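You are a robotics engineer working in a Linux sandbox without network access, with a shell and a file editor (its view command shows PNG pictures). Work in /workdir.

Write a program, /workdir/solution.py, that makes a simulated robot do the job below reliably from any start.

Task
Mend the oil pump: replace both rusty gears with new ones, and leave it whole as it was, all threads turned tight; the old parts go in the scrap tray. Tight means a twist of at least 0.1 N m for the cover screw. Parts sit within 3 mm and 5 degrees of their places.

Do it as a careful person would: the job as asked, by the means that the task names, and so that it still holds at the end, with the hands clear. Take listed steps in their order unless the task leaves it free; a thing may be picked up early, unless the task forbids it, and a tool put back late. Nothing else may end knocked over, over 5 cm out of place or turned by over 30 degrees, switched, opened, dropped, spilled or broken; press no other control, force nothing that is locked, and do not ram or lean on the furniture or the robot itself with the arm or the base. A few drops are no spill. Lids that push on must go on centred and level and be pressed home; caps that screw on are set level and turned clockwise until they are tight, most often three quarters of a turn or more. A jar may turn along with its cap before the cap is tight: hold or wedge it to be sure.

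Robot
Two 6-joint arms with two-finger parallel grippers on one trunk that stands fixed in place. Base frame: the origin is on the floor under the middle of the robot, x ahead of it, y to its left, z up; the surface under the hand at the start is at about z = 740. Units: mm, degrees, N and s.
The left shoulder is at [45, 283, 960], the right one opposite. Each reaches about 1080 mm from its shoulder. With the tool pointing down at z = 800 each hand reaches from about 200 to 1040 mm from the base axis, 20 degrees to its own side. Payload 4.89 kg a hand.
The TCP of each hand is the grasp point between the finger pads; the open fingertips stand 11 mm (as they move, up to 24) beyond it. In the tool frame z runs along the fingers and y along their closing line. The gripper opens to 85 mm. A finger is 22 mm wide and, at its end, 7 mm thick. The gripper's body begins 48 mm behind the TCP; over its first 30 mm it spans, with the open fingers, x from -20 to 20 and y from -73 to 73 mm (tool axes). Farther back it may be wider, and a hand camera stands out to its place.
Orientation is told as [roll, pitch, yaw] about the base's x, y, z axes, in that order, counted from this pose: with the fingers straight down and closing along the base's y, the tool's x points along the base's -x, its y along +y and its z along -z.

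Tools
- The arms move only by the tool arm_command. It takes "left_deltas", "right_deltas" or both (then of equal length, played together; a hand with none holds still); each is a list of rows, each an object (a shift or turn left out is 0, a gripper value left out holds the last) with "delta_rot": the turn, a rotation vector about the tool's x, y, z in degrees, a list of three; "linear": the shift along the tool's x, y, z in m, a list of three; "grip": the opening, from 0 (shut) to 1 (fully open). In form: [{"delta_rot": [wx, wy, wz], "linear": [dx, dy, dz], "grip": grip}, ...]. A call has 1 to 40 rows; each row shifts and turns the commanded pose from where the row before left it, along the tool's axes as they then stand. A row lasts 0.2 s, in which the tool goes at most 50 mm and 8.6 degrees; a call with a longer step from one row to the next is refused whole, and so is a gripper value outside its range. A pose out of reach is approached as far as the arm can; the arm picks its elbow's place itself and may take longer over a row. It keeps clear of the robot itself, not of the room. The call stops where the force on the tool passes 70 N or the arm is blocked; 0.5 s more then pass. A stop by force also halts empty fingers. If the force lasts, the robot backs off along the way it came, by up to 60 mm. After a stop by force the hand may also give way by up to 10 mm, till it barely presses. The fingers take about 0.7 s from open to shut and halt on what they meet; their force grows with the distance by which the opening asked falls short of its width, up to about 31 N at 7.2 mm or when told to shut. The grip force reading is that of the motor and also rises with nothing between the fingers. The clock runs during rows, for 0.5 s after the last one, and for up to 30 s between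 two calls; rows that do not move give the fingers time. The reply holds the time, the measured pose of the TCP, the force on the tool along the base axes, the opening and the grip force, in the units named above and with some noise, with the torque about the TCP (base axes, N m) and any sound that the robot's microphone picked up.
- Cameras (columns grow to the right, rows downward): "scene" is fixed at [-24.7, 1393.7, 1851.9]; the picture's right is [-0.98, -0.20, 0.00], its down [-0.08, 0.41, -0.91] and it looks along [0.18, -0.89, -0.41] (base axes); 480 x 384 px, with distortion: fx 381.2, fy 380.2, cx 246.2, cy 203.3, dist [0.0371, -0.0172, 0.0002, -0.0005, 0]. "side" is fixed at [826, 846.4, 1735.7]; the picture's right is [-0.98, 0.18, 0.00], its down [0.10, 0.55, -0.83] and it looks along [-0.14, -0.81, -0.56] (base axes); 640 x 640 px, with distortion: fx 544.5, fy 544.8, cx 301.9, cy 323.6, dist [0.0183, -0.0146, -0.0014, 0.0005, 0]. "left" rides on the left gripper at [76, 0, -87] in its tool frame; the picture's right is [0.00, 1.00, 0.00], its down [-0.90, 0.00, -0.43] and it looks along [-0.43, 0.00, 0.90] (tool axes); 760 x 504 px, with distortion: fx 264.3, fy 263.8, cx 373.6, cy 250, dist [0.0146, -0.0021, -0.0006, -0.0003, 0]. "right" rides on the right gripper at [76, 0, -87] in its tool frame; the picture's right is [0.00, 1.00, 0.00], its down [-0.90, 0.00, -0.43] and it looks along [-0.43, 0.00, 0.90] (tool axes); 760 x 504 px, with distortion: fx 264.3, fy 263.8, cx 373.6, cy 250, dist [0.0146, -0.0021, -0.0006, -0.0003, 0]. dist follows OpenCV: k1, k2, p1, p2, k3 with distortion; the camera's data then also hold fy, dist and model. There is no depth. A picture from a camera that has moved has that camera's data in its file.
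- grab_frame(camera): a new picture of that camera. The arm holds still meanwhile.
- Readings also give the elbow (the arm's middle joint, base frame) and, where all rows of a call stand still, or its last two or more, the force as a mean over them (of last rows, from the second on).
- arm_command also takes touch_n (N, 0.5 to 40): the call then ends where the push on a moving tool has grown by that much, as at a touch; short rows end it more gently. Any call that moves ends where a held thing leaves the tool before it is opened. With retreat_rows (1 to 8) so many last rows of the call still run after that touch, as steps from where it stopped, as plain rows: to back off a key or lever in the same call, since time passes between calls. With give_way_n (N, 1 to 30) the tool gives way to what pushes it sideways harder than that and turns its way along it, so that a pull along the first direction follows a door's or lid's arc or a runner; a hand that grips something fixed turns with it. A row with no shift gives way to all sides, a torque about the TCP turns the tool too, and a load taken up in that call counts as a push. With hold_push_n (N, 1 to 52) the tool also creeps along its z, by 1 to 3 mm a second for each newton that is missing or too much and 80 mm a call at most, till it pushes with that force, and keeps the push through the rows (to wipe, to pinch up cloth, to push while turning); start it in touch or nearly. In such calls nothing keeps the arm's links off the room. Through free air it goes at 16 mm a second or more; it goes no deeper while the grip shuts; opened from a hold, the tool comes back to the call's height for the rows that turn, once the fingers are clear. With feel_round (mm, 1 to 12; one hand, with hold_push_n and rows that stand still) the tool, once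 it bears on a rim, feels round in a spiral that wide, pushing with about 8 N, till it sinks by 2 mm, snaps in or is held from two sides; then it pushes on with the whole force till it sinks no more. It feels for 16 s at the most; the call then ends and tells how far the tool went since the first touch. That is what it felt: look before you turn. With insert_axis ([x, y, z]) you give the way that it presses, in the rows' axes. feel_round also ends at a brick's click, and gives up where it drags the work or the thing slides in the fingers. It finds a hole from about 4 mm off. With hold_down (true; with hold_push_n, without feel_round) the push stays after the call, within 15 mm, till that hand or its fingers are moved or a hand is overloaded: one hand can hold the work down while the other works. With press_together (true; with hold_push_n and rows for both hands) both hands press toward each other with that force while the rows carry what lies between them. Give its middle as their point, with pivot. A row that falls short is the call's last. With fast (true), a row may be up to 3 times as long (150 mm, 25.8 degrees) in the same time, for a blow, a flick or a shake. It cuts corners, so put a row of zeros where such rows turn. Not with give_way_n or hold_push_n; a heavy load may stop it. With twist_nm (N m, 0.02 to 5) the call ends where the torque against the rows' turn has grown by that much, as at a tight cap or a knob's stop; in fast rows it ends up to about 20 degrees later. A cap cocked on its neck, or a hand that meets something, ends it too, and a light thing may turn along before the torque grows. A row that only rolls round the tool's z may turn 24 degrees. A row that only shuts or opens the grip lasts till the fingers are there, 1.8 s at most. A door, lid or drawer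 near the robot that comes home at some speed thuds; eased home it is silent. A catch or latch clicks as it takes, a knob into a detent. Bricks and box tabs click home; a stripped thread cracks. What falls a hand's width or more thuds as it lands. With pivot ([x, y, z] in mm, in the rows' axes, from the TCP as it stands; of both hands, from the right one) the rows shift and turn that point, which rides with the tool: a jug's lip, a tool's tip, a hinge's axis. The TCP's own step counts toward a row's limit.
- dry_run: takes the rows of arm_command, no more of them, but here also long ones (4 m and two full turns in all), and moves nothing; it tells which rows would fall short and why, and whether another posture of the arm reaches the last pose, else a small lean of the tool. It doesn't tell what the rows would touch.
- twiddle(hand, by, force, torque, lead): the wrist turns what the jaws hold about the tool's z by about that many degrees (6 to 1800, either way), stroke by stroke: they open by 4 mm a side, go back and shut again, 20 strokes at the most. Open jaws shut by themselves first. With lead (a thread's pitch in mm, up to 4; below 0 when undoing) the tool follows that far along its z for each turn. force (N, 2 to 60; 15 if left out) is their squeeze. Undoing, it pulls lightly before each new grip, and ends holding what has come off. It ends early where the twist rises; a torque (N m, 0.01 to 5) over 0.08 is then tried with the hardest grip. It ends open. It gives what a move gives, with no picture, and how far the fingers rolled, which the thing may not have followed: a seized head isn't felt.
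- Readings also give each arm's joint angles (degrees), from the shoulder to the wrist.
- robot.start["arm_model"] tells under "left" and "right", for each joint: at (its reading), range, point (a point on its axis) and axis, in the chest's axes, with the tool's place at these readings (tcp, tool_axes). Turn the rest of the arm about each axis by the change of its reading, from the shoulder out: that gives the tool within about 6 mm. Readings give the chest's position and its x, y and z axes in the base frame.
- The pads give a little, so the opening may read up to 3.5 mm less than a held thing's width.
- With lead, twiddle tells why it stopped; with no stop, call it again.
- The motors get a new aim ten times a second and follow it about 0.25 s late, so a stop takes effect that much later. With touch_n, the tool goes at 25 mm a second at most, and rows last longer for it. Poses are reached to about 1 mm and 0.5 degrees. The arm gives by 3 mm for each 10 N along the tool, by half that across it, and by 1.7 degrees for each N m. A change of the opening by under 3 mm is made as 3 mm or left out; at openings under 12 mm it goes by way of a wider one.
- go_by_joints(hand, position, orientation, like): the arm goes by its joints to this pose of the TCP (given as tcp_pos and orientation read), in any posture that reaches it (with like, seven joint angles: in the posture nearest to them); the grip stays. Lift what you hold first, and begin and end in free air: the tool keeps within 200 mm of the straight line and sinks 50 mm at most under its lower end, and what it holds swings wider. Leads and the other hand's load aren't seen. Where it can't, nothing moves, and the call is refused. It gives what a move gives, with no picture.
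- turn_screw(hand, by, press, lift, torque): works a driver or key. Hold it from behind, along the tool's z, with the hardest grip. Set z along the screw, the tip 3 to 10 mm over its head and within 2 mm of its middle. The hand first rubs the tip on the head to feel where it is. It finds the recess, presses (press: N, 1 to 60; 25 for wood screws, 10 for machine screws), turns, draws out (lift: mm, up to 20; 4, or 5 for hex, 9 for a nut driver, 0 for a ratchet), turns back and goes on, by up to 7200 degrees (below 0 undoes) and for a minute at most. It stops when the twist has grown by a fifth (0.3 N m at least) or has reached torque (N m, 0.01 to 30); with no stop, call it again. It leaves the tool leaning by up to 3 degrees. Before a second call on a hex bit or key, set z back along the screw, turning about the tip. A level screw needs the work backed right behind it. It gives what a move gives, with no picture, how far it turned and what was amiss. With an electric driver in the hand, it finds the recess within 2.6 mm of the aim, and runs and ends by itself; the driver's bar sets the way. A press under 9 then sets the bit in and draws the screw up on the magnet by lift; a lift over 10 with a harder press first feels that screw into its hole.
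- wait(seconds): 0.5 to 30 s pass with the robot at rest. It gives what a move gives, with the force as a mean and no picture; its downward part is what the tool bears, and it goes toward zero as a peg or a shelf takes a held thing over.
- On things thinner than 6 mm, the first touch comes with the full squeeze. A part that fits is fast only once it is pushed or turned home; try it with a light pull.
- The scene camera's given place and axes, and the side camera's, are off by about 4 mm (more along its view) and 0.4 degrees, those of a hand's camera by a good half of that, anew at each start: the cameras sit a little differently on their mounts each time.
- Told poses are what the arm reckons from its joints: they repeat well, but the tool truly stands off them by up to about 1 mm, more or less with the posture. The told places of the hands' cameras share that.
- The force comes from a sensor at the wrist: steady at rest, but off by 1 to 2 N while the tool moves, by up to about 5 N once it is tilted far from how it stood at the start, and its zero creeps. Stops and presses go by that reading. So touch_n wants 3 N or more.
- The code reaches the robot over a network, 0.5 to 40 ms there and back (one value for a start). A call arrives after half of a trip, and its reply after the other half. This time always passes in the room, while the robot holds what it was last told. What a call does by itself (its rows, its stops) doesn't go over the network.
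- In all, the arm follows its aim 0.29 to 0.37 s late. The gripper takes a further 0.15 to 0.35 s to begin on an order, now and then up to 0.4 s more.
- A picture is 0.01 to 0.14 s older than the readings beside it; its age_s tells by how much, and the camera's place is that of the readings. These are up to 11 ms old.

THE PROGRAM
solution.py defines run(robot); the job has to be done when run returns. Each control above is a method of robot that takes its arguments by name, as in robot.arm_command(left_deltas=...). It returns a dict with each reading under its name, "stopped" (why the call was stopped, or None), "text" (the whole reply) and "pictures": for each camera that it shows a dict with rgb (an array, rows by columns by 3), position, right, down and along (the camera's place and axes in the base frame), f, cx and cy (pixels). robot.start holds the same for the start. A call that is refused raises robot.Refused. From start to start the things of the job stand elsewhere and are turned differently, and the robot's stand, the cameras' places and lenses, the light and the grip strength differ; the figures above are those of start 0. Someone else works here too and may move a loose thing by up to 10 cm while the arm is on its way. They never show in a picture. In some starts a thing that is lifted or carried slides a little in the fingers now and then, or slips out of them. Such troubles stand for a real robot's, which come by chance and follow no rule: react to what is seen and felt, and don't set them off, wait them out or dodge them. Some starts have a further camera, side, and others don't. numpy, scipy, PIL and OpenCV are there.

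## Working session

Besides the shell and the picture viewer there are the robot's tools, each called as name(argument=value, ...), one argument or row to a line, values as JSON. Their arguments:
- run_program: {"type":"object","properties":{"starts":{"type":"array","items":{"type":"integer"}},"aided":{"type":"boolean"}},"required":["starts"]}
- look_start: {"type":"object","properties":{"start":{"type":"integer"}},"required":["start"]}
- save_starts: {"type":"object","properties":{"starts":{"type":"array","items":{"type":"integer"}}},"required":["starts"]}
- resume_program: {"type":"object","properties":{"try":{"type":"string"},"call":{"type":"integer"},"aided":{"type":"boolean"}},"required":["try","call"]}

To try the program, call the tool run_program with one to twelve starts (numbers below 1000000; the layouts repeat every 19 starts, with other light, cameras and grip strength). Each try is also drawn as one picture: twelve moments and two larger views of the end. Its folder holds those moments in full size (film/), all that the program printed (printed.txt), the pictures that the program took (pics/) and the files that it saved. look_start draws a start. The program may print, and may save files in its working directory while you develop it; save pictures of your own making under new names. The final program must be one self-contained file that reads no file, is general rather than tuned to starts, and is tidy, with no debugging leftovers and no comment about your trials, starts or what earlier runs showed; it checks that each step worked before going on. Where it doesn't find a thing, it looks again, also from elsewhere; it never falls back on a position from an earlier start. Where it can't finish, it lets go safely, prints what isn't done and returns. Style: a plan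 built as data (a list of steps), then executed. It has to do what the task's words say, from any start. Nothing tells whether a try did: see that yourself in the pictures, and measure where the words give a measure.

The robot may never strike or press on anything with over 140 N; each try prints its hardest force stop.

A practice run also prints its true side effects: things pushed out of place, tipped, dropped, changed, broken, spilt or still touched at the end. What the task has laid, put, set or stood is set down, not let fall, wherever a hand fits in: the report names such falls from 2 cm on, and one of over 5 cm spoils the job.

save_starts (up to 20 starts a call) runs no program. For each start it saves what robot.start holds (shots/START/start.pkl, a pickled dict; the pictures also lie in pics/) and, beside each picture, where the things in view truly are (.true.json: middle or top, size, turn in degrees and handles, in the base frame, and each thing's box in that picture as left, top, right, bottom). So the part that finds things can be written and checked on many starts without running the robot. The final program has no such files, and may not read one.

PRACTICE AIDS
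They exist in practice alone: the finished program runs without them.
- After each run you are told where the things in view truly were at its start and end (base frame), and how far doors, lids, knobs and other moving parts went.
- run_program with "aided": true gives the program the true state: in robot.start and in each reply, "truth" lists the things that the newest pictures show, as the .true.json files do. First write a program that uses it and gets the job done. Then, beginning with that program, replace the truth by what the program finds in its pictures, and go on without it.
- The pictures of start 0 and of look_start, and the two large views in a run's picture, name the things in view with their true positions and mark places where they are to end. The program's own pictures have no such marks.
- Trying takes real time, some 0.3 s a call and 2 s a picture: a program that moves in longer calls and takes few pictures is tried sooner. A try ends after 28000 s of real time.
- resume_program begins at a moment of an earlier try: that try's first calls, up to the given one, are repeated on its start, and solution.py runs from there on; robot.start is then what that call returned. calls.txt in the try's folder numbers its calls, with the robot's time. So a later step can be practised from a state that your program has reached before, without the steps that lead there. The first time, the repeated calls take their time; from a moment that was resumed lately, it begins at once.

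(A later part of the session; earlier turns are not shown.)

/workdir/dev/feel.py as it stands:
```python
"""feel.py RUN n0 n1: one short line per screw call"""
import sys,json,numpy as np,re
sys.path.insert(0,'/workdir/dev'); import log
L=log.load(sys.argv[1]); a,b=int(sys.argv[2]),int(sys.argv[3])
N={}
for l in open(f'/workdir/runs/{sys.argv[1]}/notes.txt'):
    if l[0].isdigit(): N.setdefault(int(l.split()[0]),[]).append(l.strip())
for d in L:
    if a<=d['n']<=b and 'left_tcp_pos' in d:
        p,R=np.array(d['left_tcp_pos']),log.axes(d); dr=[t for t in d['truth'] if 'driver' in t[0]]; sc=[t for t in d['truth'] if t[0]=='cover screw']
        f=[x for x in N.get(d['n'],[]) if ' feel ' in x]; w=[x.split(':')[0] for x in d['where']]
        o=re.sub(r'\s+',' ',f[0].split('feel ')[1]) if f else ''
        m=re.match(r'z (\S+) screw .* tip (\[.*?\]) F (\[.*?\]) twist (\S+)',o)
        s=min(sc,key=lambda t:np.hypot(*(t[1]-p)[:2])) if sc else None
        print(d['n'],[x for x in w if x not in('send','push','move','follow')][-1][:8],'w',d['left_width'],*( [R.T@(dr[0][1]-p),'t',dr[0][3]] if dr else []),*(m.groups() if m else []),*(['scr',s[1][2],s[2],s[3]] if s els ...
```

run_program(
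  starts=[114,115,116,117,118,119,120,121,122,123,124,125],
  aided=true,
)

```text
start 114: the program ran to its end; ended at 1210 s after 542 calls; force stops 0; side effects: none; picture: runs/025_start114/film.png
truly, at the start (base frame, mm): new gear middle [673.0, 69.0, 768.0], turned 162.0 degrees; new gear middle [1073.0, 182.0, 768.0], turned 25.0 degrees; pump cover middle [796.0, 33.0, 810.0], turned -135.0 degrees; cover screw middle [808.0, 77.0, 800.0], turned -135.0 degrees; cover screw middle [841.0, 45.0, 800.0], turned -135.0 degrees; scrap tray top [618.0, -89.0, 744.0], turned -163.0 degrees; scrap tray middle [618.0, -89.0, 755.0], turned -163.0 degrees; screw block middle [739.0, 163.0, 747.0], turned -142.0 degrees
truly, at the end (base frame, mm): new gear middle [810.0, 46.0, 784.0], turned -170.0 degrees; new gear middle [788.0, 24.0, 784.0], turned 22.0 degrees; pump cover middle [796.0, 32.0, 810.0], turned -135.0 degrees; cover screw middle [808.0, 77.0, 800.0], turned -18.0 degrees; cover screw middle [841.0, 45.0, 800.0], turned -13.0 degrees; cover screw middle [768.0, 4.0, 800.0], turned 87.0 degrees; rusty gear middle [613.0, -58.0, 762.0], turned -159.0 degrees; rusty gear middle [629.0, -120.0, 761.0], turned -77.0 degrees; scrap tray top [618.0, -89.0, 744.0], turned -163.0 degrees; stubby screwdriver middle [866.0, 272.0, 754.0], turned -148.0 degrees; gear block middle [950.0, 130.0, 755.0], turned -144.0 degrees; precombustion cup middle [1011.0, 404.0, 749.0], turned -75.0 degrees; scrap tray middle [618.0, -89.0, 755.0], turned -163.0 degrees; screw block middle [739.0, 163.0, 747.0], turned -142.0 degrees; precombustion cup middle [1065.0, 443.0, 749.0], turned -155.0 degrees; leaflet middle [943.0, -101.0,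 873.0], turned -137.0 degrees
take up the screwdriver: the screwdriver slipped out of the left hand
   at call 18 t 29
take the cover off: the cover is stuck
   at call 131 t 325
undo screw 1: the screw does not come out
   at call 167 t 410
The pump is mended.
calls 542 real 2019 s

start 115: the program ran to its end; ended at 207 s after 126 calls; force stops 0; side effects: none; picture: runs/025_start115/film.png
truly, at the start (base frame, mm): new gear middle [708.0, 43.0, 768.0], turned -159.0 degrees; new gear middle [978.0, 203.0, 768.0], turned 134.0 degrees; pump cover middle [761.0, -3.0, 810.0], turned -135.0 degrees; cover screw middle [773.0, 42.0, 800.0], turned -135.0 degrees; cover screw middle [805.0, 9.0, 800.0], turned -135.0 degrees; cover screw middle [733.0, -31.0, 800.0], turned -135.0 degrees; scrap tray top [631.0, -123.0, 744.0], turned -139.0 degrees; scrap tray middle [631.0, -123.0, 755.0], turned -139.0 degrees; leaflet middle [868.0, -171.0, 873.0], turned -136.0 degrees; stubby screwdriver middle [837.0, 207.0, 756.0], turned -137.0 degrees; screw block middle [870.0, 156.0, 747.0], turned -135.0 degrees
truly, at the end (base frame, mm): new gear middle [708.0, 43.0, 768.0], turned -159.0 degrees; new gear middle [978.0, 203.0, 768.0], turned 134.0 degrees; pump cover middle [761.0, -3.0, 810.0], turned -135.0 degrees; cover screw middle [773.0, 42.0, 800.0], turned -135.0 degrees; cover screw middle [805.0, 9.0, 800.0], turned -135.0 degrees; cover screw middle [733.0, -31.0, 800.0], turned -135.0 degrees; scrap tray top [632.0, -124.0, 744.0], turned -139.0 degrees; screw block middle [865.0, 161.0, 747.0], turned -136.0 degrees; gear block middle [923.0, 106.0, 755.0], turned -139.0 degrees; stubby screwdriver middle [635.0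, -156.0, 753.0], turned -72.0 degrees; precombustion cup middle [975.0, 369.0, 749.0], turned -75.0 degrees; scrap tray middle [632.0, -124.0, 755.0], turned -139.0 degrees; leaflet middle [868.0, -171.0, 873.0], turned -136.0 degrees; precombustion cup middle [1030.0, 408.0, 749.0], turned -155.0 degrees; precombustion cup middle [1066.0, 460.0, 749.0], turned -100.0 degrees; small exhaust valve middle [1165.0, 511.0, 795.0], turned -135.0 degrees
undo screw 1: the screwdriver slipped out of the left hand
   at call 39 t 68
undo screw 1: the screwdriver was not found
   at call 67 t 114
undo screw 1: the screwdriver was not found
   at call 95 t 159
undo screw 1: the screwdriver was not found
   at call 123 t 204
Not done: undo screw 1, undo screw 2, undo screw 3, take the cover off, find the scrap tray, scrap rusty gear 1, scrap rusty gear 2, fit new gear 1, fit new gear 2, put the cover on, start screw 1, start screw 2, start screw 3, tighten screw 1, tighten screw 2, tighten screw 3, put the screwdriver back, draw the hands back
calls 126 real 338 s

start 116: the program ran to its end; ended at 577 s after 295 calls; force stops 0; side effects: none; picture: runs/025_start116/film.png
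truly, at the start (base frame, mm): new gear middle [1023.0, 128.0, 768.0], turned 175.0 degrees; new gear middle [653.0, -22.0, 768.0], turned -53.0 degrees; pump cover middle [761.0, -73.0, 810.0], turned -135.0 degrees; cover screw middle [773.0, -29.0, 800.0], turned -135.0 degrees; cover screw middle [805.0, -61.0, 800.0], turned -135.0 degrees; cover screw middle [733.0, -102.0, 800.0], turned -135.0 degrees; scrap tray top [629.0, -159.0, 744.0], turned -152.0 degrees; scrap tray middle [629.0, -159.0, 755.0], turned -152.0 degrees; stubby screwdriver middle [746.0, 65.0, 756.0], turned -114.0 degrees; leaflet middle [890.0, -225.0, 873.0], turned -134.0 degrees
truly, at the end (base frame, mm): new gear middle [774.0, -60.0, 784.0], turned -171.0 degrees; new gear middle [657.0, -9.0, 757.0], turned -32.0 degrees; pump cover middle [713.0, 9.0, 752.0], turned -130.0 degrees; cover screw middle [722.0, 55.0, 750.0], turned 27.0 degrees; cover screw middle [757.0, 27.0, 750.0], turned 106.0 degrees; cover screw middle [686.0, -22.0, 750.0], turned 126.0 degrees; rusty gear middle [620.0, -134.0, 761.0], turned -58.0 degrees; rusty gear middle [649.0, -185.0, 761.0], turned -61.0 degrees; scrap tray top [629.0, -159.0, 744.0], turned -152.0 degrees; stubby screwdriver middle [747.0, 68.0, 765.0], turned -116.0 degrees; screw block middle [875.0, 124.0, 747.0], turned -145.0 degrees; gear block middle [935.0, 50.0, 755.0], turned -134.0 degrees; scrap tray middle [629.0, -159.0, 755.0], turned -152.0 degrees; leaflet middle [890.0, -225.0, 873.0], turned -134.0 degrees; precombustion cup middle [975.0, 298.0, 749.0], turned -75.0 degrees; precombustion cup middle [1030.0, 337.0, 749.0], turned -155.0 degrees
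fit new gear 2: a new gear was not found
   at call 212 t 461
fit new gear 2: a new gear was not found
   at call 234 t 489
fit new gear 2: a new gear was not found
   at call 256 t 517
fit new gear 2: a new gear was not found
   at call 278 t 545
Not done: fit new gear 2, put the cover on, start screw 1, start screw 2, start screw 3, tighten screw 1, tighten screw 2, tighten screw 3, put the screwdriver back, draw the hands back
calls 295 real 991 s

start 117: the program ran to its end; ended at 739 s after 376 calls; force stops 0; side effects: none; picture: runs/025_start117/film.png
truly, at the start (base frame, mm): new gear middle [699.0, 86.0, 768.0], turned 46.0 degrees; new gear middle [890.0, 210.0, 768.0], turned 177.0 degrees; pump cover middle [725.0, -38.0, 810.0], turned -135.0 degrees; cover screw middle [738.0, 6.0, 800.0], turned -135.0 degrees; cover screw middle [697.0, -66.0, 800.0], turned -135.0 degrees; scrap tray top [538.0, -112.0, 744.0], turned -155.0 degrees; scrap tray middle [538.0, -112.0, 755.0], turned -155.0 degrees; leaflet middle [848.0, -195.0, 873.0], turned -135.0 degrees; stubby screwdriver middle [730.0, 178.0, 756.0], turned -136.0 degrees
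truly, at the end (base frame, mm): new gear middle [628.0, 67.0, 761.0], turned 16.0 degrees; new gear middle [739.0, -25.0, 784.0], turned -166.0 degrees; pump cover middle [633.0, 10.0, 752.0], turned -135.0 degrees; cover screw middle [644.0, 53.0, 750.0], turned 119.0 degrees; cover screw middle [677.0, 22.0, 750.0], turned 114.0 degrees; cover screw middle [605.0, -19.0, 750.0], turned 107.0 degrees; rusty gear middle [525.0, -75.0, 761.0], turned 128.0 degrees; rusty gear middle [558.0, -137.0, 761.0], turned -67.0 degrees; scrap tray top [538.0, -112.0, 744.0], turned -155.0 degrees; stubby screwdriver middle [731.0, 177.0, 756.0], turned -137.0 degrees; screw block middle [844.0, 155.0, 747.0], turned -132.0 degrees; gear block middle [883.0, 80.0, 755.0], turned -134.0 degrees; leaflet middle [848.0, -195.0, 873.0], turned -135.0 degrees; scrap tray middle [538.0, -112.0, 755.0], turned -155.0 degrees; precombustion cup middle [940.0, 333.0, 749.0], turned -75.0 degrees; precombustion cup middle [995.0, 372.0, 749.0], turned -155.0 degrees
undo screw 2: the screwdriver does not sit in the screw
   at call 79 t 184
undo screw 3: the screwdriver's tip missed the screw
   at call 129 t 306
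fit new gear 1: the left hand did not get hold of a new gear
   at call 246 t 540
fit new gear 2: a new gear was not found
   at call 293 t 625
fit new gear 2: a new gear was not found
   at call 315 t 652
fit new gear 2: a new gear was not found
   at call 337 t 680
fit new gear 2: a new gear was not found
   at call 359 t 707
Not done: fit new gear 2, put the cover on, start screw 1, start screw 2, start screw 3, tighten screw 1, tighten screw 2, tighten screw 3, put the screwdriver back, draw the hands back
calls 376 real 1173 s

start 118: the program ran to its end; ended at 589 s after 296 calls; force stops 0; side effects: none; picture: runs/025_start118/film.png
truly, at the start (base frame, mm): new gear middle [801.0, 155.0, 768.0], turned -60.0 degrees; new gear middle [720.0, 136.0, 768.0], turned -55.0 degrees; pump cover middle [796.0, 33.0, 810.0], turned -135.0 degrees; cover screw middle [808.0, 77.0, 800.0], turned -135.0 degrees; cover screw middle [841.0, 45.0, 800.0], turned -135.0 degrees; cover screw middle [768.0, 4.0, 800.0], turned -135.0 degrees; scrap tray top [607.0, -36.0, 744.0], turned -144.0 degrees; scrap tray middle [607.0, -36.0, 755.0], turned -144.0 degrees; stubby screwdriver middle [866.0, 284.0, 756.0], turned -135.0 degrees; screw block middle [899.0, 223.0, 747.0], turned -139.0 degrees
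truly, at the end (base frame, mm): new gear middle [810.0, 46.0, 784.0], turned -27.0 degrees; new gear middle [716.0, 145.0, 757.0], turned -60.0 degrees; pump cover middle [697.0, 72.0, 759.0], turned -136.0 degrees; cover screw middle [708.0, 117.0, 759.0], turned -153.0 degrees; cover screw middle [741.0, 86.0, 750.0], turned 122.0 degrees; cover screw middle [669.0, 45.0, 750.0], turned 118.0 degrees; rusty gear middle [582.0, 4.0, 761.0], turned 132.0 degrees; rusty gear middle [634.0, -61.0, 761.0], turned -56.0 degrees; scrap tray top [607.0, -36.0, 744.0], turned -144.0 degrees; stubby screwdriver middle [871.0, 283.0, 756.0], turned -135.0 degrees; screw block middle [899.0, 223.0, 747.0], turned -139.0 degrees; precombustion cup middle [1011.0, 404.0, 749.0], turned -75.0 degrees; gear block middle [979.0, 147.0, 755.0], turned -141.0 degrees; precombustion cup middle [1065.0, 443.0, 749.0], turned -155.0 degrees; scrap tray middle [607.0, -36.0, 755.0], turned -144.0 degrees; leaflet middle [956.0, -101.0, 873.0], turned -132.0 degrees
take the cover off: something is in the hand's way
   at call 138 t 353
fit new gear 2: a new gear was not found
   at call 213 t 473
fit new gear 2: a new gear was not found
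   at call 235 t 501
fit new gear 2: a new gear was not found
   at call 257 t 528
fit new gear 2: a new gear was not found
   at call 279 t 555
Not done: fit new gear 2, put the cover on, start screw 1, start screw 2, start screw 3, tighten screw 1, tighten screw 2, tighten screw 3, put the screwdriver back, draw the hands back
calls 296 real 1006 s

start 119: the program ran to its end; ended at 1096 s after 475 calls; force stops 0; side effects: none; picture: runs/025_start119/film.png
truly, at the start (base frame, mm): new gear middle [619.0, 39.0, 768.0], turned 138.0 degrees; new gear middle [710.0, 71.0, 768.0], turned 21.0 degrees; pump cover middle [725.0, -38.0, 810.0], turned -135.0 degrees; cover screw middle [738.0, 7.0, 800.0], turned -135.0 degrees; cover screw middle [770.0, -26.0, 800.0], turned -135.0 degrees; cover screw middle [697.0, -66.0, 800.0], turned -135.0 degrees; scrap tray top [524.0, -117.0, 744.0], turned -136.0 degrees; leaflet middle [845.0, -193.0, 873.0], turned -137.0 degrees; scrap tray middle [524.0, -117.0, 755.0], turned -136.0 degrees; stubby screwdriver middle [790.0, 175.0, 756.0], turned -129.0 degrees
truly, at the end (base frame, mm): new gear middle [718.0, -46.0, 784.0], turned 171.0 degrees; new gear middle [739.0, -24.0, 784.0], turned 44.0 degrees; pump cover middle [726.0, -38.0, 810.0], turned -134.0 degrees; cover screw middle [738.0, 7.0, 800.0], turned 74.0 degrees; cover screw middle [770.0, -26.0, 800.0], turned -13.0 degrees; cover screw middle [697.0, -66.0, 800.0], turned 71.0 degrees; rusty gear middle [510.0, -94.0, 761.0], turned -49.0 degrees; rusty gear middle [553.0, -133.0, 761.0], turned -46.0 degrees; scrap tray top [524.0, -117.0, 744.0], turned -136.0 degrees; stubby screwdriver middle [791.0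, 173.0, 756.0], turned -131.0 degrees; screw block middle [844.0, 131.0, 747.0], turned -138.0 degrees; gear block middle [890.0, 77.0, 755.0], turned -137.0 degrees; precombustion cup middle [940.0, 333.0, 749.0], turned -75.0 degrees; leaflet middle [845.0, -193.0, 873.0], turned -137.0 degrees; scrap tray middle [524.0, -117.0, 755.0], turned -136.0 degrees; precombustion cup middle [995.0, 373.0, 749.0], turned -155.0 degrees
undo screw 1: the screwdriver does not sit in the screw
   at call 52 t 94
tighten screw 2: the screwdriver does not sit straight in the hand
   at call 330 t 743
tighten screw 3: the screwdriver does not sit straight in the hand
   at call 422 t 970
The pump is mended.
calls 475 real 1749 s

start 120: the program ran to its end; ended at 469 s after 223 calls; force stops 0; side effects: none; picture: runs/025_start120/film.png
truly, at the start (base frame, mm): new gear middle [1036.0, 99.0, 768.0], turned -174.0 degrees; new gear middle [712.0, 86.0, 768.0], turned -16.0 degrees; pump cover middle [725.0, -38.0, 810.0], turned -135.0 degrees; cover screw middle [697.0, -66.0, 800.0], turned -135.0 degrees; scrap tray top [552.0, -133.0, 744.0], turned -127.0 degrees; scrap tray middle [552.0, -133.0, 755.0], turned -127.0 degrees; leaflet middle [908.0, -142.0, 873.0], turned -136.0 degrees
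truly, at the end (base frame, mm): new gear middle [1036.0, 99.0, 768.0], turned -174.0 degrees; new gear middle [712.0, 86.0, 768.0], turned -16.0 degrees; pump cover middle [642.0, 22.0, 752.0], turned -135.0 degrees; cover screw middle [654.0, 67.0, 750.0], turned 113.0 degrees; cover screw middle [687.0, 33.0, 750.0], turned 22.0 degrees; cover screw middle [614.0, -6.0, 750.0], turned 110.0 degrees; rusty gear middle [542.0, -120.0, 761.0], turned -49.0 degrees; rusty gear middle [717.0, -45.0, 802.0], turned -131.0 degrees; scrap tray top [552.0, -133.0, 744.0], turned -127.0 degrees; stubby screwdriver middle [804.0, 179.0, 756.0], turned -135.0 degrees; screw block middle [832.0, 124.0, 747.0], turned -138.0 degrees; gear block middle [869.0, 44.0, 755.0], turned -148.0 degrees; precombustion cup middle [940.0, 333.0, 749.0], turned -75.0 degrees; scrap tray middle [552.0, -133.0, 755.0], turned -127.0 degrees; precombustion cup middle [995.0, 372.0, 749.0], turned -155.0 degrees; leaflet middle [908.0, -142.0, 873.0], turned -136.0 degrees
undo screw 1: the screwdriver does not sit in the screw
   at call 54 t 101
scrap rusty gear 2: a rusty gear slipped out of the left hand
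   at call 191 t 424
scrap rusty gear 2: something is in the hand's way
   at call 196 t 428
scrap rusty gear 2: something is in the hand's way
   at call 201 t 432
scrap rusty gear 2: something is in the hand's way
   at call 206 t 437
Not done: scrap rusty gear 2, fit new gear 1, fit new gear 2, put the cover on, start screw 1, start screw 2, start screw 3, tighten screw 1, tighten screw 2, tighten screw 3, put the screwdriver back, draw the hands back
calls 223 real 741 s

start 121: the program ran to its end; ended at 387 s after 168 calls; force stops 0; side effects: none; picture: runs/025_start121/film.png
truly, at the start (base frame, mm): new gear middle [668.0, 114.0, 768.0], turned -10.0 degrees; new gear middle [596.0, -25.0, 768.0], turned -27.0 degrees; pump cover middle [725.0, -38.0, 810.0], turned -135.0 degrees; cover screw middle [738.0, 6.0, 800.0], turned -135.0 degrees; cover screw middle [770.0, -26.0, 800.0], turned -135.0 degrees; cover screw middle [697.0, -66.0, 800.0], turned -135.0 degrees; scrap tray top [561.0, -148.0, 744.0], turned -123.0 degrees; leaflet middle [850.0, -213.0, 873.0], turned -133.0 degrees; stubby screwdriver middle [761.0, 168.0, 756.0], turned -118.0 degrees; scrap tray middle [561.0, -148.0, 755.0], turned -123.0 degrees; screw block middle [830.0, 117.0, 747.0], turned -135.0 degrees
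truly, at the end (base frame, mm): new gear middle [668.0, 114.0, 768.0], turned -10.0 degrees; new gear middle [603.0, 11.0, 762.0], turned -4.0 degrees; pump cover middle [726.0, -39.0, 810.0], turned -135.0 degrees; cover screw middle [738.0, 6.0, 806.0], turned 112.0 degrees; cover screw middle [770.0, -26.0, 806.0], turned 110.0 degrees; cover screw middle [697.0, -66.0, 806.0], turned 111.0 degrees; scrap tray top [561.0, -148.0, 744.0], turned -123.0 degrees; stubby screwdriver middle [764.0, 168.0, 756.0], turned -119.0 degrees; screw block middle [830.0, 117.0, 747.0], turned -135.0 degrees; gear block middle [903.0, 73.0, 755.0], turned -143.0 degrees; scrap tray middle [561.0, -148.0, 755.0], turned -123.0 degrees; leaflet middle [850.0, -213.0, 873.0], turned -133.0 degrees; precombustion cup middle [940.0, 333.0, 749.0], turned -75.0 degrees; precombustion cup middle [995.0, 372.0, 749.0], turned -155.0 degrees; precombustion cup middle [1030.0, 425.0, 749.0], turned -100.0 degrees
take the cover off: something is in the hand's way
   at call 134 t 327
take the cover off: something is in the hand's way
   at call 138 t 333
take the cover off: something is in the hand's way
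   at call 142 t 339
take the cover off: something is in the hand's way
   at call 146 t 346
Not done: take the cover off, find the scrap tray, scrap rusty gear 1, scrap rusty gear 2, fit new gear 1, fit new gear 2, put the cover on, start screw 1, start screw 2, start screw 3, tighten screw 1, tighten screw 2, tighten screw 3, put the screwdriver back, draw the hands back
calls 168 real 714 s

start 122: the program ran to its end; ended at 874 s after 367 calls; force stops 0; side effects: none; picture: runs/025_start122/film.png
truly, at the start (base frame, mm): new gear middle [729.0, 151.0, 768.0], turned 74.0 degrees; new gear middle [676.0, 122.0, 768.0], turned -141.0 degrees; pump cover middle [796.0, 33.0, 810.0], turned -135.0 degrees; cover screw middle [808.0, 77.0, 800.0], turned -135.0 degrees; cover screw middle [841.0, 45.0, 800.0], turned -135.0 degrees; cover screw middle [768.0, 4.0, 800.0], turned -135.0 degrees; scrap tray top [617.0, -78.0, 744.0], turned -149.0 degrees; stubby screwdriver middle [819.0, 248.0, 756.0], turned -113.0 degrees; scrap tray middle [617.0, -78.0, 755.0], turned -149.0 degrees; screw block middle [887.0, 187.0, 747.0], turned -135.0 degrees
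truly, at the end (base frame, mm): new gear middle [810.0, 46.0, 784.0], turned 119.0 degrees; new gear middle [788.0, 25.0, 784.0], turned -122.0 degrees; pump cover middle [797.0, 33.0, 810.0], turned -134.0 degrees; cover screw middle [808.0, 77.0, 800.0], turned -99.0 degrees; cover screw middle [841.0, 45.0, 800.0], turned 79.0 degrees; cover screw middle [768.0, 4.0, 800.0], turned 75.0 degrees; rusty gear middle [604.0, -45.0, 761.0], turned 123.0 degrees; rusty gear middle [638.0, -101.0, 761.0], turned -59.0 degrees; scrap tray top [617.0, -78.0, 744.0], turned -149.0 degrees; stubby screwdriver middle [823.0, 247.0, 756.0], turned -115.0 degrees; screw block middle [887.0, 187.0, 747.0], turned -135.0 degrees; gear block middle [978.0, 152.0, 755.0], turned -136.0 degrees; scrap tray middle [617.0, -78.0, 755.0], turned -149.0 degrees; precombustion cup middle [1011.0, 404.0, 749.0], turned -75.0 degrees; leaflet middle [975.0, -93.0, 873.0], turned -137.0 degrees; precombustion cup middle [1065.0, 443.0, 749.0], turned -155.0 degrees
The pump is mended.
calls 367 real 1444 s

start 123: the program ran to its end; ended at 1065 s after 489 calls; force stops 0; side effects: pump driver is still touched; picture: runs/025_start123/film.png
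truly, at the start (base frame, mm): new gear middle [736.0, 95.0, 768.0], turned 102.0 degrees; new gear middle [678.0, 27.0, 768.0], turned 3.0 degrees; pump cover middle [796.0, -38.0, 810.0], turned -135.0 degrees; cover screw middle [841.0, -26.0, 800.0], turned -135.0 degrees; cover screw middle [768.0, -66.0, 800.0], turned -135.0 degrees; scrap tray top [611.0, -134.0, 744.0], turned -124.0 degrees; scrap tray middle [611.0, -134.0, 755.0], turned -124.0 degrees
truly, at the end (base frame, mm): new gear middle [810.0, -25.0, 784.0], turned 118.0 degrees; new gear middle [788.0, -46.0, 784.0], turned 27.0 degrees; pump cover middle [796.0, -38.0, 810.0], turned -135.0 degrees; cover screw middle [808.0, 6.0, 800.0], turned 37.0 degrees; cover screw middle [841.0, -26.0, 805.0], turned 22.0 degrees; cover screw middle [768.0, -66.0, 803.0], turned 113.0 degrees; rusty gear middle [593.0, -116.0, 761.0], turned -37.0 degrees; rusty gear middle [644.0, -144.0, 761.0], turned -42.0 degrees; scrap tray top [611.0, -134.0, 744.0], turned -124.0 degrees; stubby screwdriver middle [629.0, 2.0, 984.0], turned -151.0 degrees; scrap tray middle [611.0, -134.0, 755.0], turned -124.0 degrees; screw block middle [887.0, 100.0, 747.0], turned -139.0 degrees; leaflet middle [906.0, -200.0, 873.0], turned -135.0 degrees; gear block middle [965.0, 67.0, 755.0], turned -130.0 degrees
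take up the screwdriver: the screwdriver slipped out of the left hand
   at call 18 t 30
start screw 3: the screwdriver does not sit in the screw
   at call 274 t 624
tighten screw 1: the screw is not home
   at call 358 t 807
tighten screw 1: the screwdriver does not sit in the screw
   at call 425 t 935
tighten screw 1: the screwdriver does not sit straight in the hand
   at call 460 t 996
loosen the hold on the screwdriver: the right hand did not get hold of the screwdriver
   at call 466 t 1011
tighten screw 1: the screwdriver does not sit straight in the hand
   at call 472 t 1021
loosen the hold on the screwdriver: the right hand did not get hold of the screwdriver
   at call 478 t 1036
put the load down: the right hand did not get hold of the screwdriver
   at call 484 t 1052
put the screwdriver down: the right hand did not get hold of the screwdriver
   at call 488 t 1064
Not done: tighten screw 1, tighten screw 2, tighten screw 3, put the screwdriver back, draw the hands back
calls 489 real 1750 s

start 124: the program ran to its end; ended at 842 s after 353 calls; force stops 0; side effects: none; picture: runs/025_start124/film.png
truly, at the start (base frame, mm): new gear middle [974.0, 139.0, 768.0], turned 20.0 degrees; new gear middle [699.0, 85.0, 768.0], turned 6.0 degrees; pump cover middle [725.0, -38.0, 810.0], turned -135.0 degrees; cover screw middle [738.0, 6.0, 800.0], turned -135.0 degrees; cover screw middle [697.0, -66.0, 800.0], turned -135.0 degrees; scrap tray top [548.0, -155.0, 744.0], turned -112.0 degrees; scrap tray middle [548.0, -155.0, 755.0], turned -112.0 degrees; stubby screwdriver middle [791.0, 211.0, 756.0], turned -121.0 degrees; leaflet middle [860.0, -192.0, 873.0], turned -132.0 degrees; screw block middle [823.0,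 107.0, 747.0], turned -131.0 degrees; gear block middle [891.0, 64.0, 755.0], turned -135.0 degrees
truly, at the end (base frame, mm): new gear middle [718.0, -46.0, 784.0], turned 27.0 degrees; new gear middle [739.0, -25.0, 784.0], turned 45.0 degrees; pump cover middle [726.0, -38.0, 810.0], turned -135.0 degrees; cover screw middle [738.0, 6.0, 800.0], turned 74.0 degrees; cover screw middle [770.0, -26.0, 800.0], turned 73.0 degrees; cover screw middle [697.0, -66.0, 800.0], turned 69.0 degrees; rusty gear middle [516.0, -135.0, 761.0], turned 162.0 degrees; rusty gear middle [581.0, -160.0, 761.0], turned -23.0 degrees; scrap tray top [548.0, -155.0, 744.0], turned -112.0 degrees; stubby screwdriver middle [795.0, 210.0, 756.0], turned -122.0 degrees; screw block middle [823.0, 107.0, 747.0], turned -131.0 degrees; precombustion cup middle [940.0, 333.0, 749.0], turned -75.0 degrees; gear block middle [891.0, 64.0, 755.0], turned -135.0 degrees; scrap tray middle [548.0, -155.0, 755.0], turned -112.0 degrees; leaflet middle [860.0, -192.0, 873.0], turned -132.0 degrees; precombustion cup middle [995.0, 372.0, 749.0], turned -155.0 degrees
The pump is mended.
calls 353 real 1464 s

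start 125: the program ran to its end; ended at 1404 s after 649 calls; force stops 0; side effects: none; picture: runs/025_start125/film.png
truly, at the start (base frame, mm): new gear middle [719.0, 67.0, 768.0], turned -166.0 degrees; new gear middle [1043.0, 87.0, 768.0], turned -140.0 degrees; pump cover middle [761.0, -73.0, 810.0], turned -135.0 degrees; cover screw middle [773.0, -29.0, 800.0], turned -135.0 degrees; cover screw middle [805.0, -61.0, 800.0], turned -135.0 degrees; cover screw middle [733.0, -102.0, 800.0], turned -135.0 degrees; scrap tray top [574.0, -191.0, 744.0], turned -161.0 degrees; scrap tray middle [574.0, -191.0, 755.0], turned -161.0 degrees; leaflet middle [911.0, -205.0, 873.0], turned -132.0 degrees
truly, at the end (base frame, mm): new gear middle [774.0, -60.0, 784.0], turned -135.0 degrees; new gear middle [753.0, -81.0, 784.0], turned -117.0 degrees; pump cover middle [760.0, -73.0, 810.0], turned -136.0 degrees; cover screw middle [773.0, -29.0, 800.0], turned 4.0 degrees; cover screw middle [805.0, -61.0, 800.0], turned 6.0 degrees; cover screw middle [733.0, -102.0, 800.0], turned 83.0 degrees; rusty gear middle [571.0, -165.0, 761.0], turned -79.0 degrees; rusty gear middle [589.0, -219.0, 761.0], turned -74.0 degrees; scrap tray top [574.0, -191.0, 744.0], turned -161.0 degrees; stubby screwdriver middle [875.0, 172.0, 756.0], turned -125.0 degrees; screw block middle [864.0, 69.0, 747.0], turned -139.0 degrees; precombustion cup middle [975.0, 298.0, 749.0], turned -75.0 degrees; gear block middle [911.0, 20.0, 755.0], turned -135.0 degrees; scrap tray middle [574.0, -191.0, 755.0], turned -161.0 degrees; precombustion cup middle [1030.0, 337.0, 749.0], turned -155.0 degrees; leaflet middle [911.0, -205.0, 873.0], turned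 -132.0 degrees
tighten screw 1: the screw is not home
   at call 341 t 765
tighten screw 1: the screw is not home
   at call 400 t 880
tighten screw 1: the screw is not home
   at call 473 t 1013
tighten screw 2: the screw is not home
   at call 561 t 1204
The pump is mended.
calls 649 real 2491 s
```

```bash
cd /workdir; python3 dev/feel.py 025_start125 306 345 | cut -c1-170; python3 dev/feel.py 025_start125 352 402 | cut -c1-170 | awk 'NR<8 || NR>30'
```

```text
306 stroke w 33.2 [ 4.9 -0.3 21.6] t 83 810.90 [ 1.43 -1.03 69.71] [ 0.6 -2.1 2.9] 0.00 scr 804.0 70.0 0 
307 stroke w 33.2 [ 3.6  0.5 22. ] t 83 810.29 [ 1.23 -1.05 69.71] [0.5 0.4 6. ] 0.01 scr 803.0 -155.0 0 
308 stroke w 33.2 [ 5.1 -0.1 21.8] t 83 810.08 [ 1.16 -1.01 69.71] [-1.5 0.6 5.2] -0.00 scr 803.0 158.0 0 
309 stroke w 33.2 [ 3.5 -0.2 21. ] t 83 809.29 [ 1.02 -1.03 69.71] [0. 1.2 6.2] 0.01 scr 802.0 -69.0 0 
310 stroke w 33.2 [ 4.5 -0.1 21.1] t 83 809.39 [ 1.01 -1.05 69.71] [-0.7 0.7 6.7] 0.04 scr 802.0 -116.0 0 
311 stroke w 33.2 [ 3.8  0.4 21.4] t 83 808.70 [ 1.06 -1.03 69.71] [-1. 1.4 8.5] 0.01 scr 802.0 18.0 0 
312 stroke w 33.2 [ 4.7 -0.3 21.3] t 83 808.60 [ 1.05 -0.99 69.71] [ 1.3 -0.8 6.7] 0.02 scr 802.0 -28.0 0 
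313 stroke w 33.2 [ 4.5  0.3 21.6] t 83 807.89 [ 1.02 -0.99 69.71] [ 0.8 -1.3 6.1] 0.02 scr 801.0 107.0 0 
314 stroke w 33.2 [ 5.1 -0.1 21.6] t 83 807.89 [ 1.05 -0.92 69.71] [1.3 0.2 6. ] 0.02 scr 801.0 62.0 0 
315 stroke w 33.2 [ 3.9 -0.2 21.9] t 83 807.19 [ 1.06 -0.98 69.71] [ 1.5 -0.9 6.1] 0.01 scr 800.0 -163.0 0 
316 stroke w 33.2 [ 5.4 -0.1 21.8] t 83 807.09 [ 1.1 -0.96 69.71] [1.2 0.4 6.1] 0.02 scr 800.0 153.0 0 
317 stroke w 33.2 [ 4.5 -0.2 21.6] t 83 806.89 [ 1.07 -0.92 69.71] [-0.6 0.5 0.3] -0.02 scr 800.0 79.0 0 : the torque grew by the a
318 is_tight w 33.2 [ 4.4 -0.6 21.6] t 83 806.89 [ 1.05 -0.89 69.71] [-0.5 0.2 3.2] 0.04 scr 800.0 79.0 0 
319 is_tight w 33.2 [ 4.5 -0.5 21.6] t 83 806.89 [ 1.05 -0.87 69.71] [-0.1 0. 0.6] -0.01 scr 800.0 75.0 0  the torque grew by the am
320 is_tight w 33.2 [ 4.5 -0.8 21.6] t 83 806.89 [ 1.05 -0.85 69.71] [ 0. -0.2 0.1] 0.01 scr 800.0 72.0 0  the torque grew by the am
321 is_tight w 33.2 [ 4.4 -1.  21.6] t 83 806.89 [ 1.04 -0.85 69.71] [0. 0.3 0.6] 0.00 scr 800.0 69.0 0  the torque grew by the am
322 is_tight w 33.2 [ 4.8 -0.2 21.6] t 83 806.89 [ 1.03 -0.83 69.71] [0.2 0. 0.2] 0.01 scr 800.0 66.0 0  the torque grew by the am
323 is_tight w 33.2 [ 4.8 -0.4 21.6] t 83 806.89 [ 1.02 -0.81 69.71] [-0.1 0. 0.1] -0.01 scr 800.0 63.0 0  the torque grew by the am
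324 stroke w 33.2 [ 4.9 -0.4 21.8] t 83 807.09 [ 0.99 -0.83 69.71] [-0.1 0.3 4.1] 0.02 scr 800.0 63.0 0 
325 stroke w 33.2 [ 4.7 -0.4 21.5] t 83 806.80 [ 1. -0.84 69.71] [-0.6 0.5 0.2] -0.00 scr 800.0 53.0 0  the torque grew by the am
326 is_tight w 33.2 [ 5.2  0.  21.5] t 83 806.79 [ 1. -0.84 69.71] [-0.9 0.4 4.3] 0.02 scr 800.0 53.0 0 
327 is_tight w 33.7 [ 5.4 -0.1 21.4] t 83 806.69 [ 1.06 -0.79 69.71] [0.8 0.1 0.2] -0.02 scr 800.0 51.0 0  the torque grew by the am
328 is_tight w 33.7 [ 5.4 -0.3 21.4] t 83 806.69 [ 1.09 -0.77 69.71] [ 0.1 -0.1 0.5] 0.01 scr 800.0 49.0 0  the torque grew by the am
329 is_tight w 33.7 [ 4.8  0.3 21.4] t 83 806.69 [ 1.11 -0.75 69.71] [0.1 0.3 0.1] 0.00 scr 800.0 46.0 0  the torque grew by the am
330 is_tight w 33.7 [ 4.9  0.1 21.4] t 83 806.69 [ 1.15 -0.75 69.71] [-0.2 0.4 0.2] 0.02 scr 800.0 44.0 0  the torque grew by the am
331 is_tight w 33.7 [ 4.9 -0.  21.4] t 83 806.69 [ 1.17 -0.72 69.71] [-0.1 -0.1 0.3] -0.01 scr 800.0 42.0 0  the torque grew by the am
332 stroke w 33.7 [ 5.7  0.1 21.3] t 83 807.59 [ 1.25 -0.68 69.71] [-0.7 0.5 5.1] -0.01 scr 800.0 42.0 0 
333 stroke w 33.7 [ 5.3 -0.2 21.4] t 83 806.70 [ 1.29 -0.67 69.71] [-0.4 0.5 0.1] 0.01 scr 800.0 32.0 0  the torque grew by the am
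334 is_tight w 33.7 [ 5.4 -0.5 21.4] t 83 806.69 [ 1.35 -0.65 69.71] [-0.3 0.1 3.7] 0.03 scr 800.0 32.0 0 
335 is_tight w 33.7 [ 5.5 -0.4 21.4] t 83 806.69 [ 1.45 -0.63 69.71] [0.5 0.1 0.1] 0.02 scr 800.0 31.0 0  the torque grew by the am
336 is_tight w 33.7 [ 5.5 -0.6 21.4] t 83 806.69 [ 1.52 -0.61 69.71] [ 0.1 -0.3 0. ] 0.01 scr 800.0 29.0 0  the torque grew by the am
337 is_tight w 33.7 [ 5.6 -0.7 21.4] t 83 806.69 [ 1.59 -0.59 69.71] [-0.3 -0.1 0.1] 0.01 scr 800.0 27.0 0  the torque grew by the am
338 is_tight w 34.1 [ 5.4 -0.7 21.3] t 83 806.58 [ 1.62 -0.55 69.71] [ 0.1 -0.3 -0.2] -0.02 scr 800.0 26.0 0  the torque grew by the am
339 is_tight w 34.1 [ 5.8 -0.8 21.2] t 83 806.49 [ 1.68 -0.53 69.71] [ 0.5 -0.1 0.3] -0.00 scr 800.0 25.0 0  the torque grew by the am
340 stroke w 34.8 [ 6.3 -2.1 20.3] t 83 805.59 [ 1.79 -0.54 69.71] [ 0.3 -0.5 2.6] 0.70 scr 800.0 22.0 0 
341 leave w 34.8 [ 6.2 -1.9 19.9] t 84 scr 800.0 22.0 0 
342 raise_le w 34.8 [ 6.  -2.2 19.8] t 84 scr 800.0 22.0 0 
344 travel w 34.8 [ 5.6 -2.2 20. ] t 59 scr 800.0 22.0 0 
345 give_dri w 34.8 [ 5.5 -2.4 19.9] t 59 scr 800.0 22.0 0 
352 take_dri w 80.1 [ 2.8 -0.7 77.3] t 59 scr 800.0 22.0 0 
353 open w 54.8 [ 2.9 -0.4 77.3] t 59 scr 800.0 22.0 0 
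354 grip w 54.8 [ 2.1 -0.2 19.3] t 59 scr 800.0 22.0 0 
355 take w 34.8 [ 2.1 -1.6 20.7] t 60 scr 800.0 22.0 0 
356 open w 55.2 [ 1.5 -1.2 20.3] t 60 scr 800.0 22.0 0 
357 grip w 55.2 [ 0.6 -3.1 19.5] t 60 scr 800.0 22.0 0 
358 settle w 55.2 [ 0.8 -2.9 20.4] t 60 scr 800.0 22.0 0 
383 stroke w 33.7 [ 2.1 -2.6 19.5] t 84 807.89 [ 1.27 1.65 67.62] [-2.3 -1.1 3.8] 0.01 scr 800.0 22.0 0 
384 stroke w 31.2 [ 2.  -4.  19.3] t 84 806.68 [ 1.16 1.23 67.62] [ 0.2 -0.3 1.5] 0.02 scr 800.0 21.0 0  the torque grew by the am
385 is_tight w 31.2 [ 1.6 -3.9 19.3] t 84 806.68 [ 1.12 1.04 67.62] [-0.5 1.6 4.9] 0.02 scr 800.0 21.0 0 
386 is_tight w 31.2 [ 2.5 -3.7 19.2] t 84 806.58 [ 1.2 1.04 67.62] [ 0.4 -0.2 0.9] 0.02 scr 800.0 21.0 0  the torque grew by the am
387 is_tight w 31.2 [ 2.6 -3.5 19.1] t 84 806.48 [ 1.35 0.96 67.62] [ 0.6 -0.8 1.3] 0.01 scr 800.0 21.0 0  the torque grew by the am
388 is_tight w 31.2 [ 2.4 -3.7 19.1] t 84 806.48 [ 1.41 0.91 67.62] [ 0. -0.4 1. ] 0.02 scr 800.0 21.0 0  the torque grew by the am
389 is_tight w 30.8 [ 2.  -3.7 18.9] t 84 806.27 [ 1.46 0.9 67.62] [-0.1 -0.7 1.2] 0.01 scr 800.0 21.0 0  the torque grew by the am
390 is_tight w 30.8 [ 1.6 -3.8 18.8] t 84 806.18 [ 1.41 0.89 67.62] [-0.7 -0.1 0.6] 0.01 scr 800.0 21.0 0  the torque grew by the am
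391 stroke w 31.2 [ 2.  -2.5 19. ] t 84 807.38 [ 1.65 0.87 67.62] [-2.7 2.4 7.4] -0.02 scr 800.0 21.0 0 
392 stroke w 32.3 [ 1.5 -3.6 18.6] t 84 805.98 [ 1.72 0.91 67.62] [ 0.9 -0.3 1. ] 0.01 scr 800.0 15.0 0  the torque grew by the am
393 is_tight w 32.3 [ 1.2 -3.4 18.5] t 84 805.89 [ 1.72 0.99 67.62] [-0.8 0.2 4.8] 0.02 scr 800.0 15.0 0 
394 is_tight w 32.3 [ 1.6 -3.6 18.6] t 84 805.98 [ 1.71 1.03 67.62] [-0.2 -0.2 1.8] 0.11 scr 800.0 15.0 0  the torque grew by the am
395 is_tight w 33.2 [ 1.8 -3.6 18.4] t 84 805.78 [ 1.75 1.04 67.62] [ 0.8 -0.5 0.7] -0.01 scr 800.0 14.0 0  the torque grew by the am
396 is_tight w 33.7 [ 1.7 -3.6 18.4] t 84 805.78 [ 1.82 1.04 67.62] [ 0.2 -0.5 0.9] 0.05 scr 800.0 14.0 0  the torque grew by the am
397 is_tight w 34.1 [ 1.8 -3.7 18.3] t 84 805.67 [ 1.89 1.02 67.62] [ 0.2 -0.6 0.9] -0.00 scr 800.0 14.0 0  the torque grew by the am
398 is_tight w 34.3 [ 1.8 -3.6 18.2] t 84 805.57 [ 1.99 1. 67.62] [ 0. -0.4 1. ] 0.02 scr 800.0 14.0 0  the torque grew by the am
399 stroke w 34.8 [ 2.7 -2.5 17.9] t 84 805.28 [ 2.18 1.12 67.62] [-0.9 0.2 4.4] 0.79 scr 800.0 14.0 0 
400 leave w 34.8 [ 2.8 -3.2 17.7] t 84 scr 800.0 14.0 0 
401 raise_le w 34.8 [ 3.1 -3.1 17.9] t 84 scr 800.0 14.0 0 
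```

```bash
cd /workdir && sed -i 's/(d.get(.stopped.) or ..)\[29:55\]/("STOP" if d.get("stopped") else "")/' dev/feel.py && python3 dev/feel.py 025_start119 22 52 | cut -c1-130; echo; python3 dev/feel.py 025_start120 30 46 | cut -c1-130; grep -h find_tip runs/025_start1{19,20}/notes.txt | head -0
```

```text
22 open w 55.0 [26.1 -0.3  8.5] t 73 scr 800.0 -135.0 0 
23 open w 55.0 [26.1 -0.3  8.5] t 73 scr 800.0 -135.0 0 
24 grip w 55.0 [ 4.4 -0.3 21.5] t 73 scr 800.0 -135.0 0 
25 settle w 55.0 [ 3.2 -0.3 22.3] t 73 scr 800.0 -135.0 0 
26 take w 35.2 [ 3.1 -0.3 22.4] t 73 scr 800.0 -135.0 0 
27 open w 55.0 [ 3.1 -0.3 22.4] t 73 scr 800.0 -135.0 0 
28 grip w 55.0 [ 3.5 -2.3 21.4] t 73 scr 800.0 -135.0 0 
29 settle w 55.0 [ 3.4 -1.9 22.6] t 73 scr 800.0 -135.0 0 
30 take w 35.2 [ 3.5 -2.  22.7] t 73 scr 800.0 -135.0 0 
31 open w 55.0 [ 3.5 -2.  22.8] t 73 scr 800.0 -135.0 0 
32 grip w 55.0 [ 2.8 -1.4 21.2] t 73 scr 800.0 -135.0 0 
33 settle w 55.0 [ 4.1 -1.5 22.1] t 73 scr 800.0 -135.0 0 
34 take w 35.5 [ 4.  -1.4 22.4] t 73 scr 800.0 -135.0 0 
35 open w 55.7 [ 3.8 -1.3 22.1] t 73 scr 800.0 -135.0 0 
36 grip w 55.7 [ 3.7  1.1 21.3] t 73 scr 800.0 -135.0 0 
37 settle w 55.7 [ 4.2  0.5 21.9] t 73 scr 800.0 -135.0 0 
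38 take w 33.9 [ 4.1  0.4 21.9] t 73 scr 800.0 -135.0 0 
39 open w 33.9 [ 3.7  0.7 22.6] t 73 scr 800.0 -135.0 0 
40 part_han w 33.9 [ 3.8  0.6 22.6] t 73 scr 800.0 -135.0 0 
41 travel w 33.9 [ 4.2  0.2 22.5] t 83 scr 800.0 -135.0 0 
42 lower w 33.9 [ 3.9  0.5 22.4] t 83 scr 800.0 -135.0 0 STOP
43 measure_ w 33.9 [ 3.9  0.6 22.2] t 83 scr 800.0 -135.0 0 
45 travel w 33.9 [ 4.4  0.7 22.4] t 83 scr 800.0 -135.0 0 
46 feel_for w 33.9 [ 4.3  0.3 22.1] t 83 scr 800.0 -135.0 0 
47 lower w 33.9 [ 3.8  0.5 22.3] t 83 scr 800.0 -135.0 0 
48 lower w 33.9 [ 4.6  0.1 21.9] t 83 808.50 [ 0.94 -0.53 70.4 ] [ 0.7 -1. -1.1] -0.01 scr 800.0 -135.0 0 STOP
49 stroke w 33.9 [ 4.   0.  22.4] t 83 807.00 [ 0.66 -0.79 70.4 ] [-1. 2.2 0.8] -0.04 scr 800.0 -119.0 0 
50 stroke w 33.9 [ 3.9  0.6 22. ] t 83 807.60 [ 0.85 -0.33 70.4 ] [-0.3 1.3 5. ] -0.03 scr 801.0 107.0 0 
51 stroke w 33.9 [ 4.4  0.5 22.1] t 84 810.69 [ 1.35 -0.39 70.4 ] [ 0.2 -1.3 8.8] -0.04 scr 801.0 154.0 0 
52 stroke w 33.9 [ 3.5  0.6 22.5] t 84 811.09 [ 1.58 -0.77 70.4 ] [-2.2 0.5 10. ] -0.04 scr 801.0 20.0 0 

30 open w 55.2 [ 1.9 -1.1 23.8] t 73 
31 grip w 55.2 [ 2.2 -0.3 23.6] t 73 
32 take w 36.1 [ 2.3 -0.1 23.8] t 73 
33 open w 54.9 [ 2.3 -0.1 23.8] t 73 
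34 grip w 54.9 [ 2.8  1.  23.5] t 73 
35 take w 34.4 [ 3.5  1.8 23.4] t 73 
36 open w 55.2 [ 2.8  1.  23.5] t 72 
37 grip w 55.2 [ 2.8  1.  23.5] t 72 
38 take w 34.4 [ 2.6  1.  23.7] t 72 
39 open w 34.4 [ 2.6  1.  23.5] t 72 
40 part_han w 34.4 [ 3.2  1.6 23.3] t 72 
41 travel w 34.4 [ 2.8  0.6 23.5] t 83 
42 lower w 33.9 [ 2.8  0.3 23.6] t 83 STOP
43 measure_ w 33.9 [ 2.6  1.  23.2] t 83 
45 travel w 33.9 [ 3.2  1.9 23.6] t 83 scr 800.0 -135.0 0 
46 feel_for w 33.9 [ 3.3  1.9 23.2] t 83 scr 800.0 -135.0 0 
```

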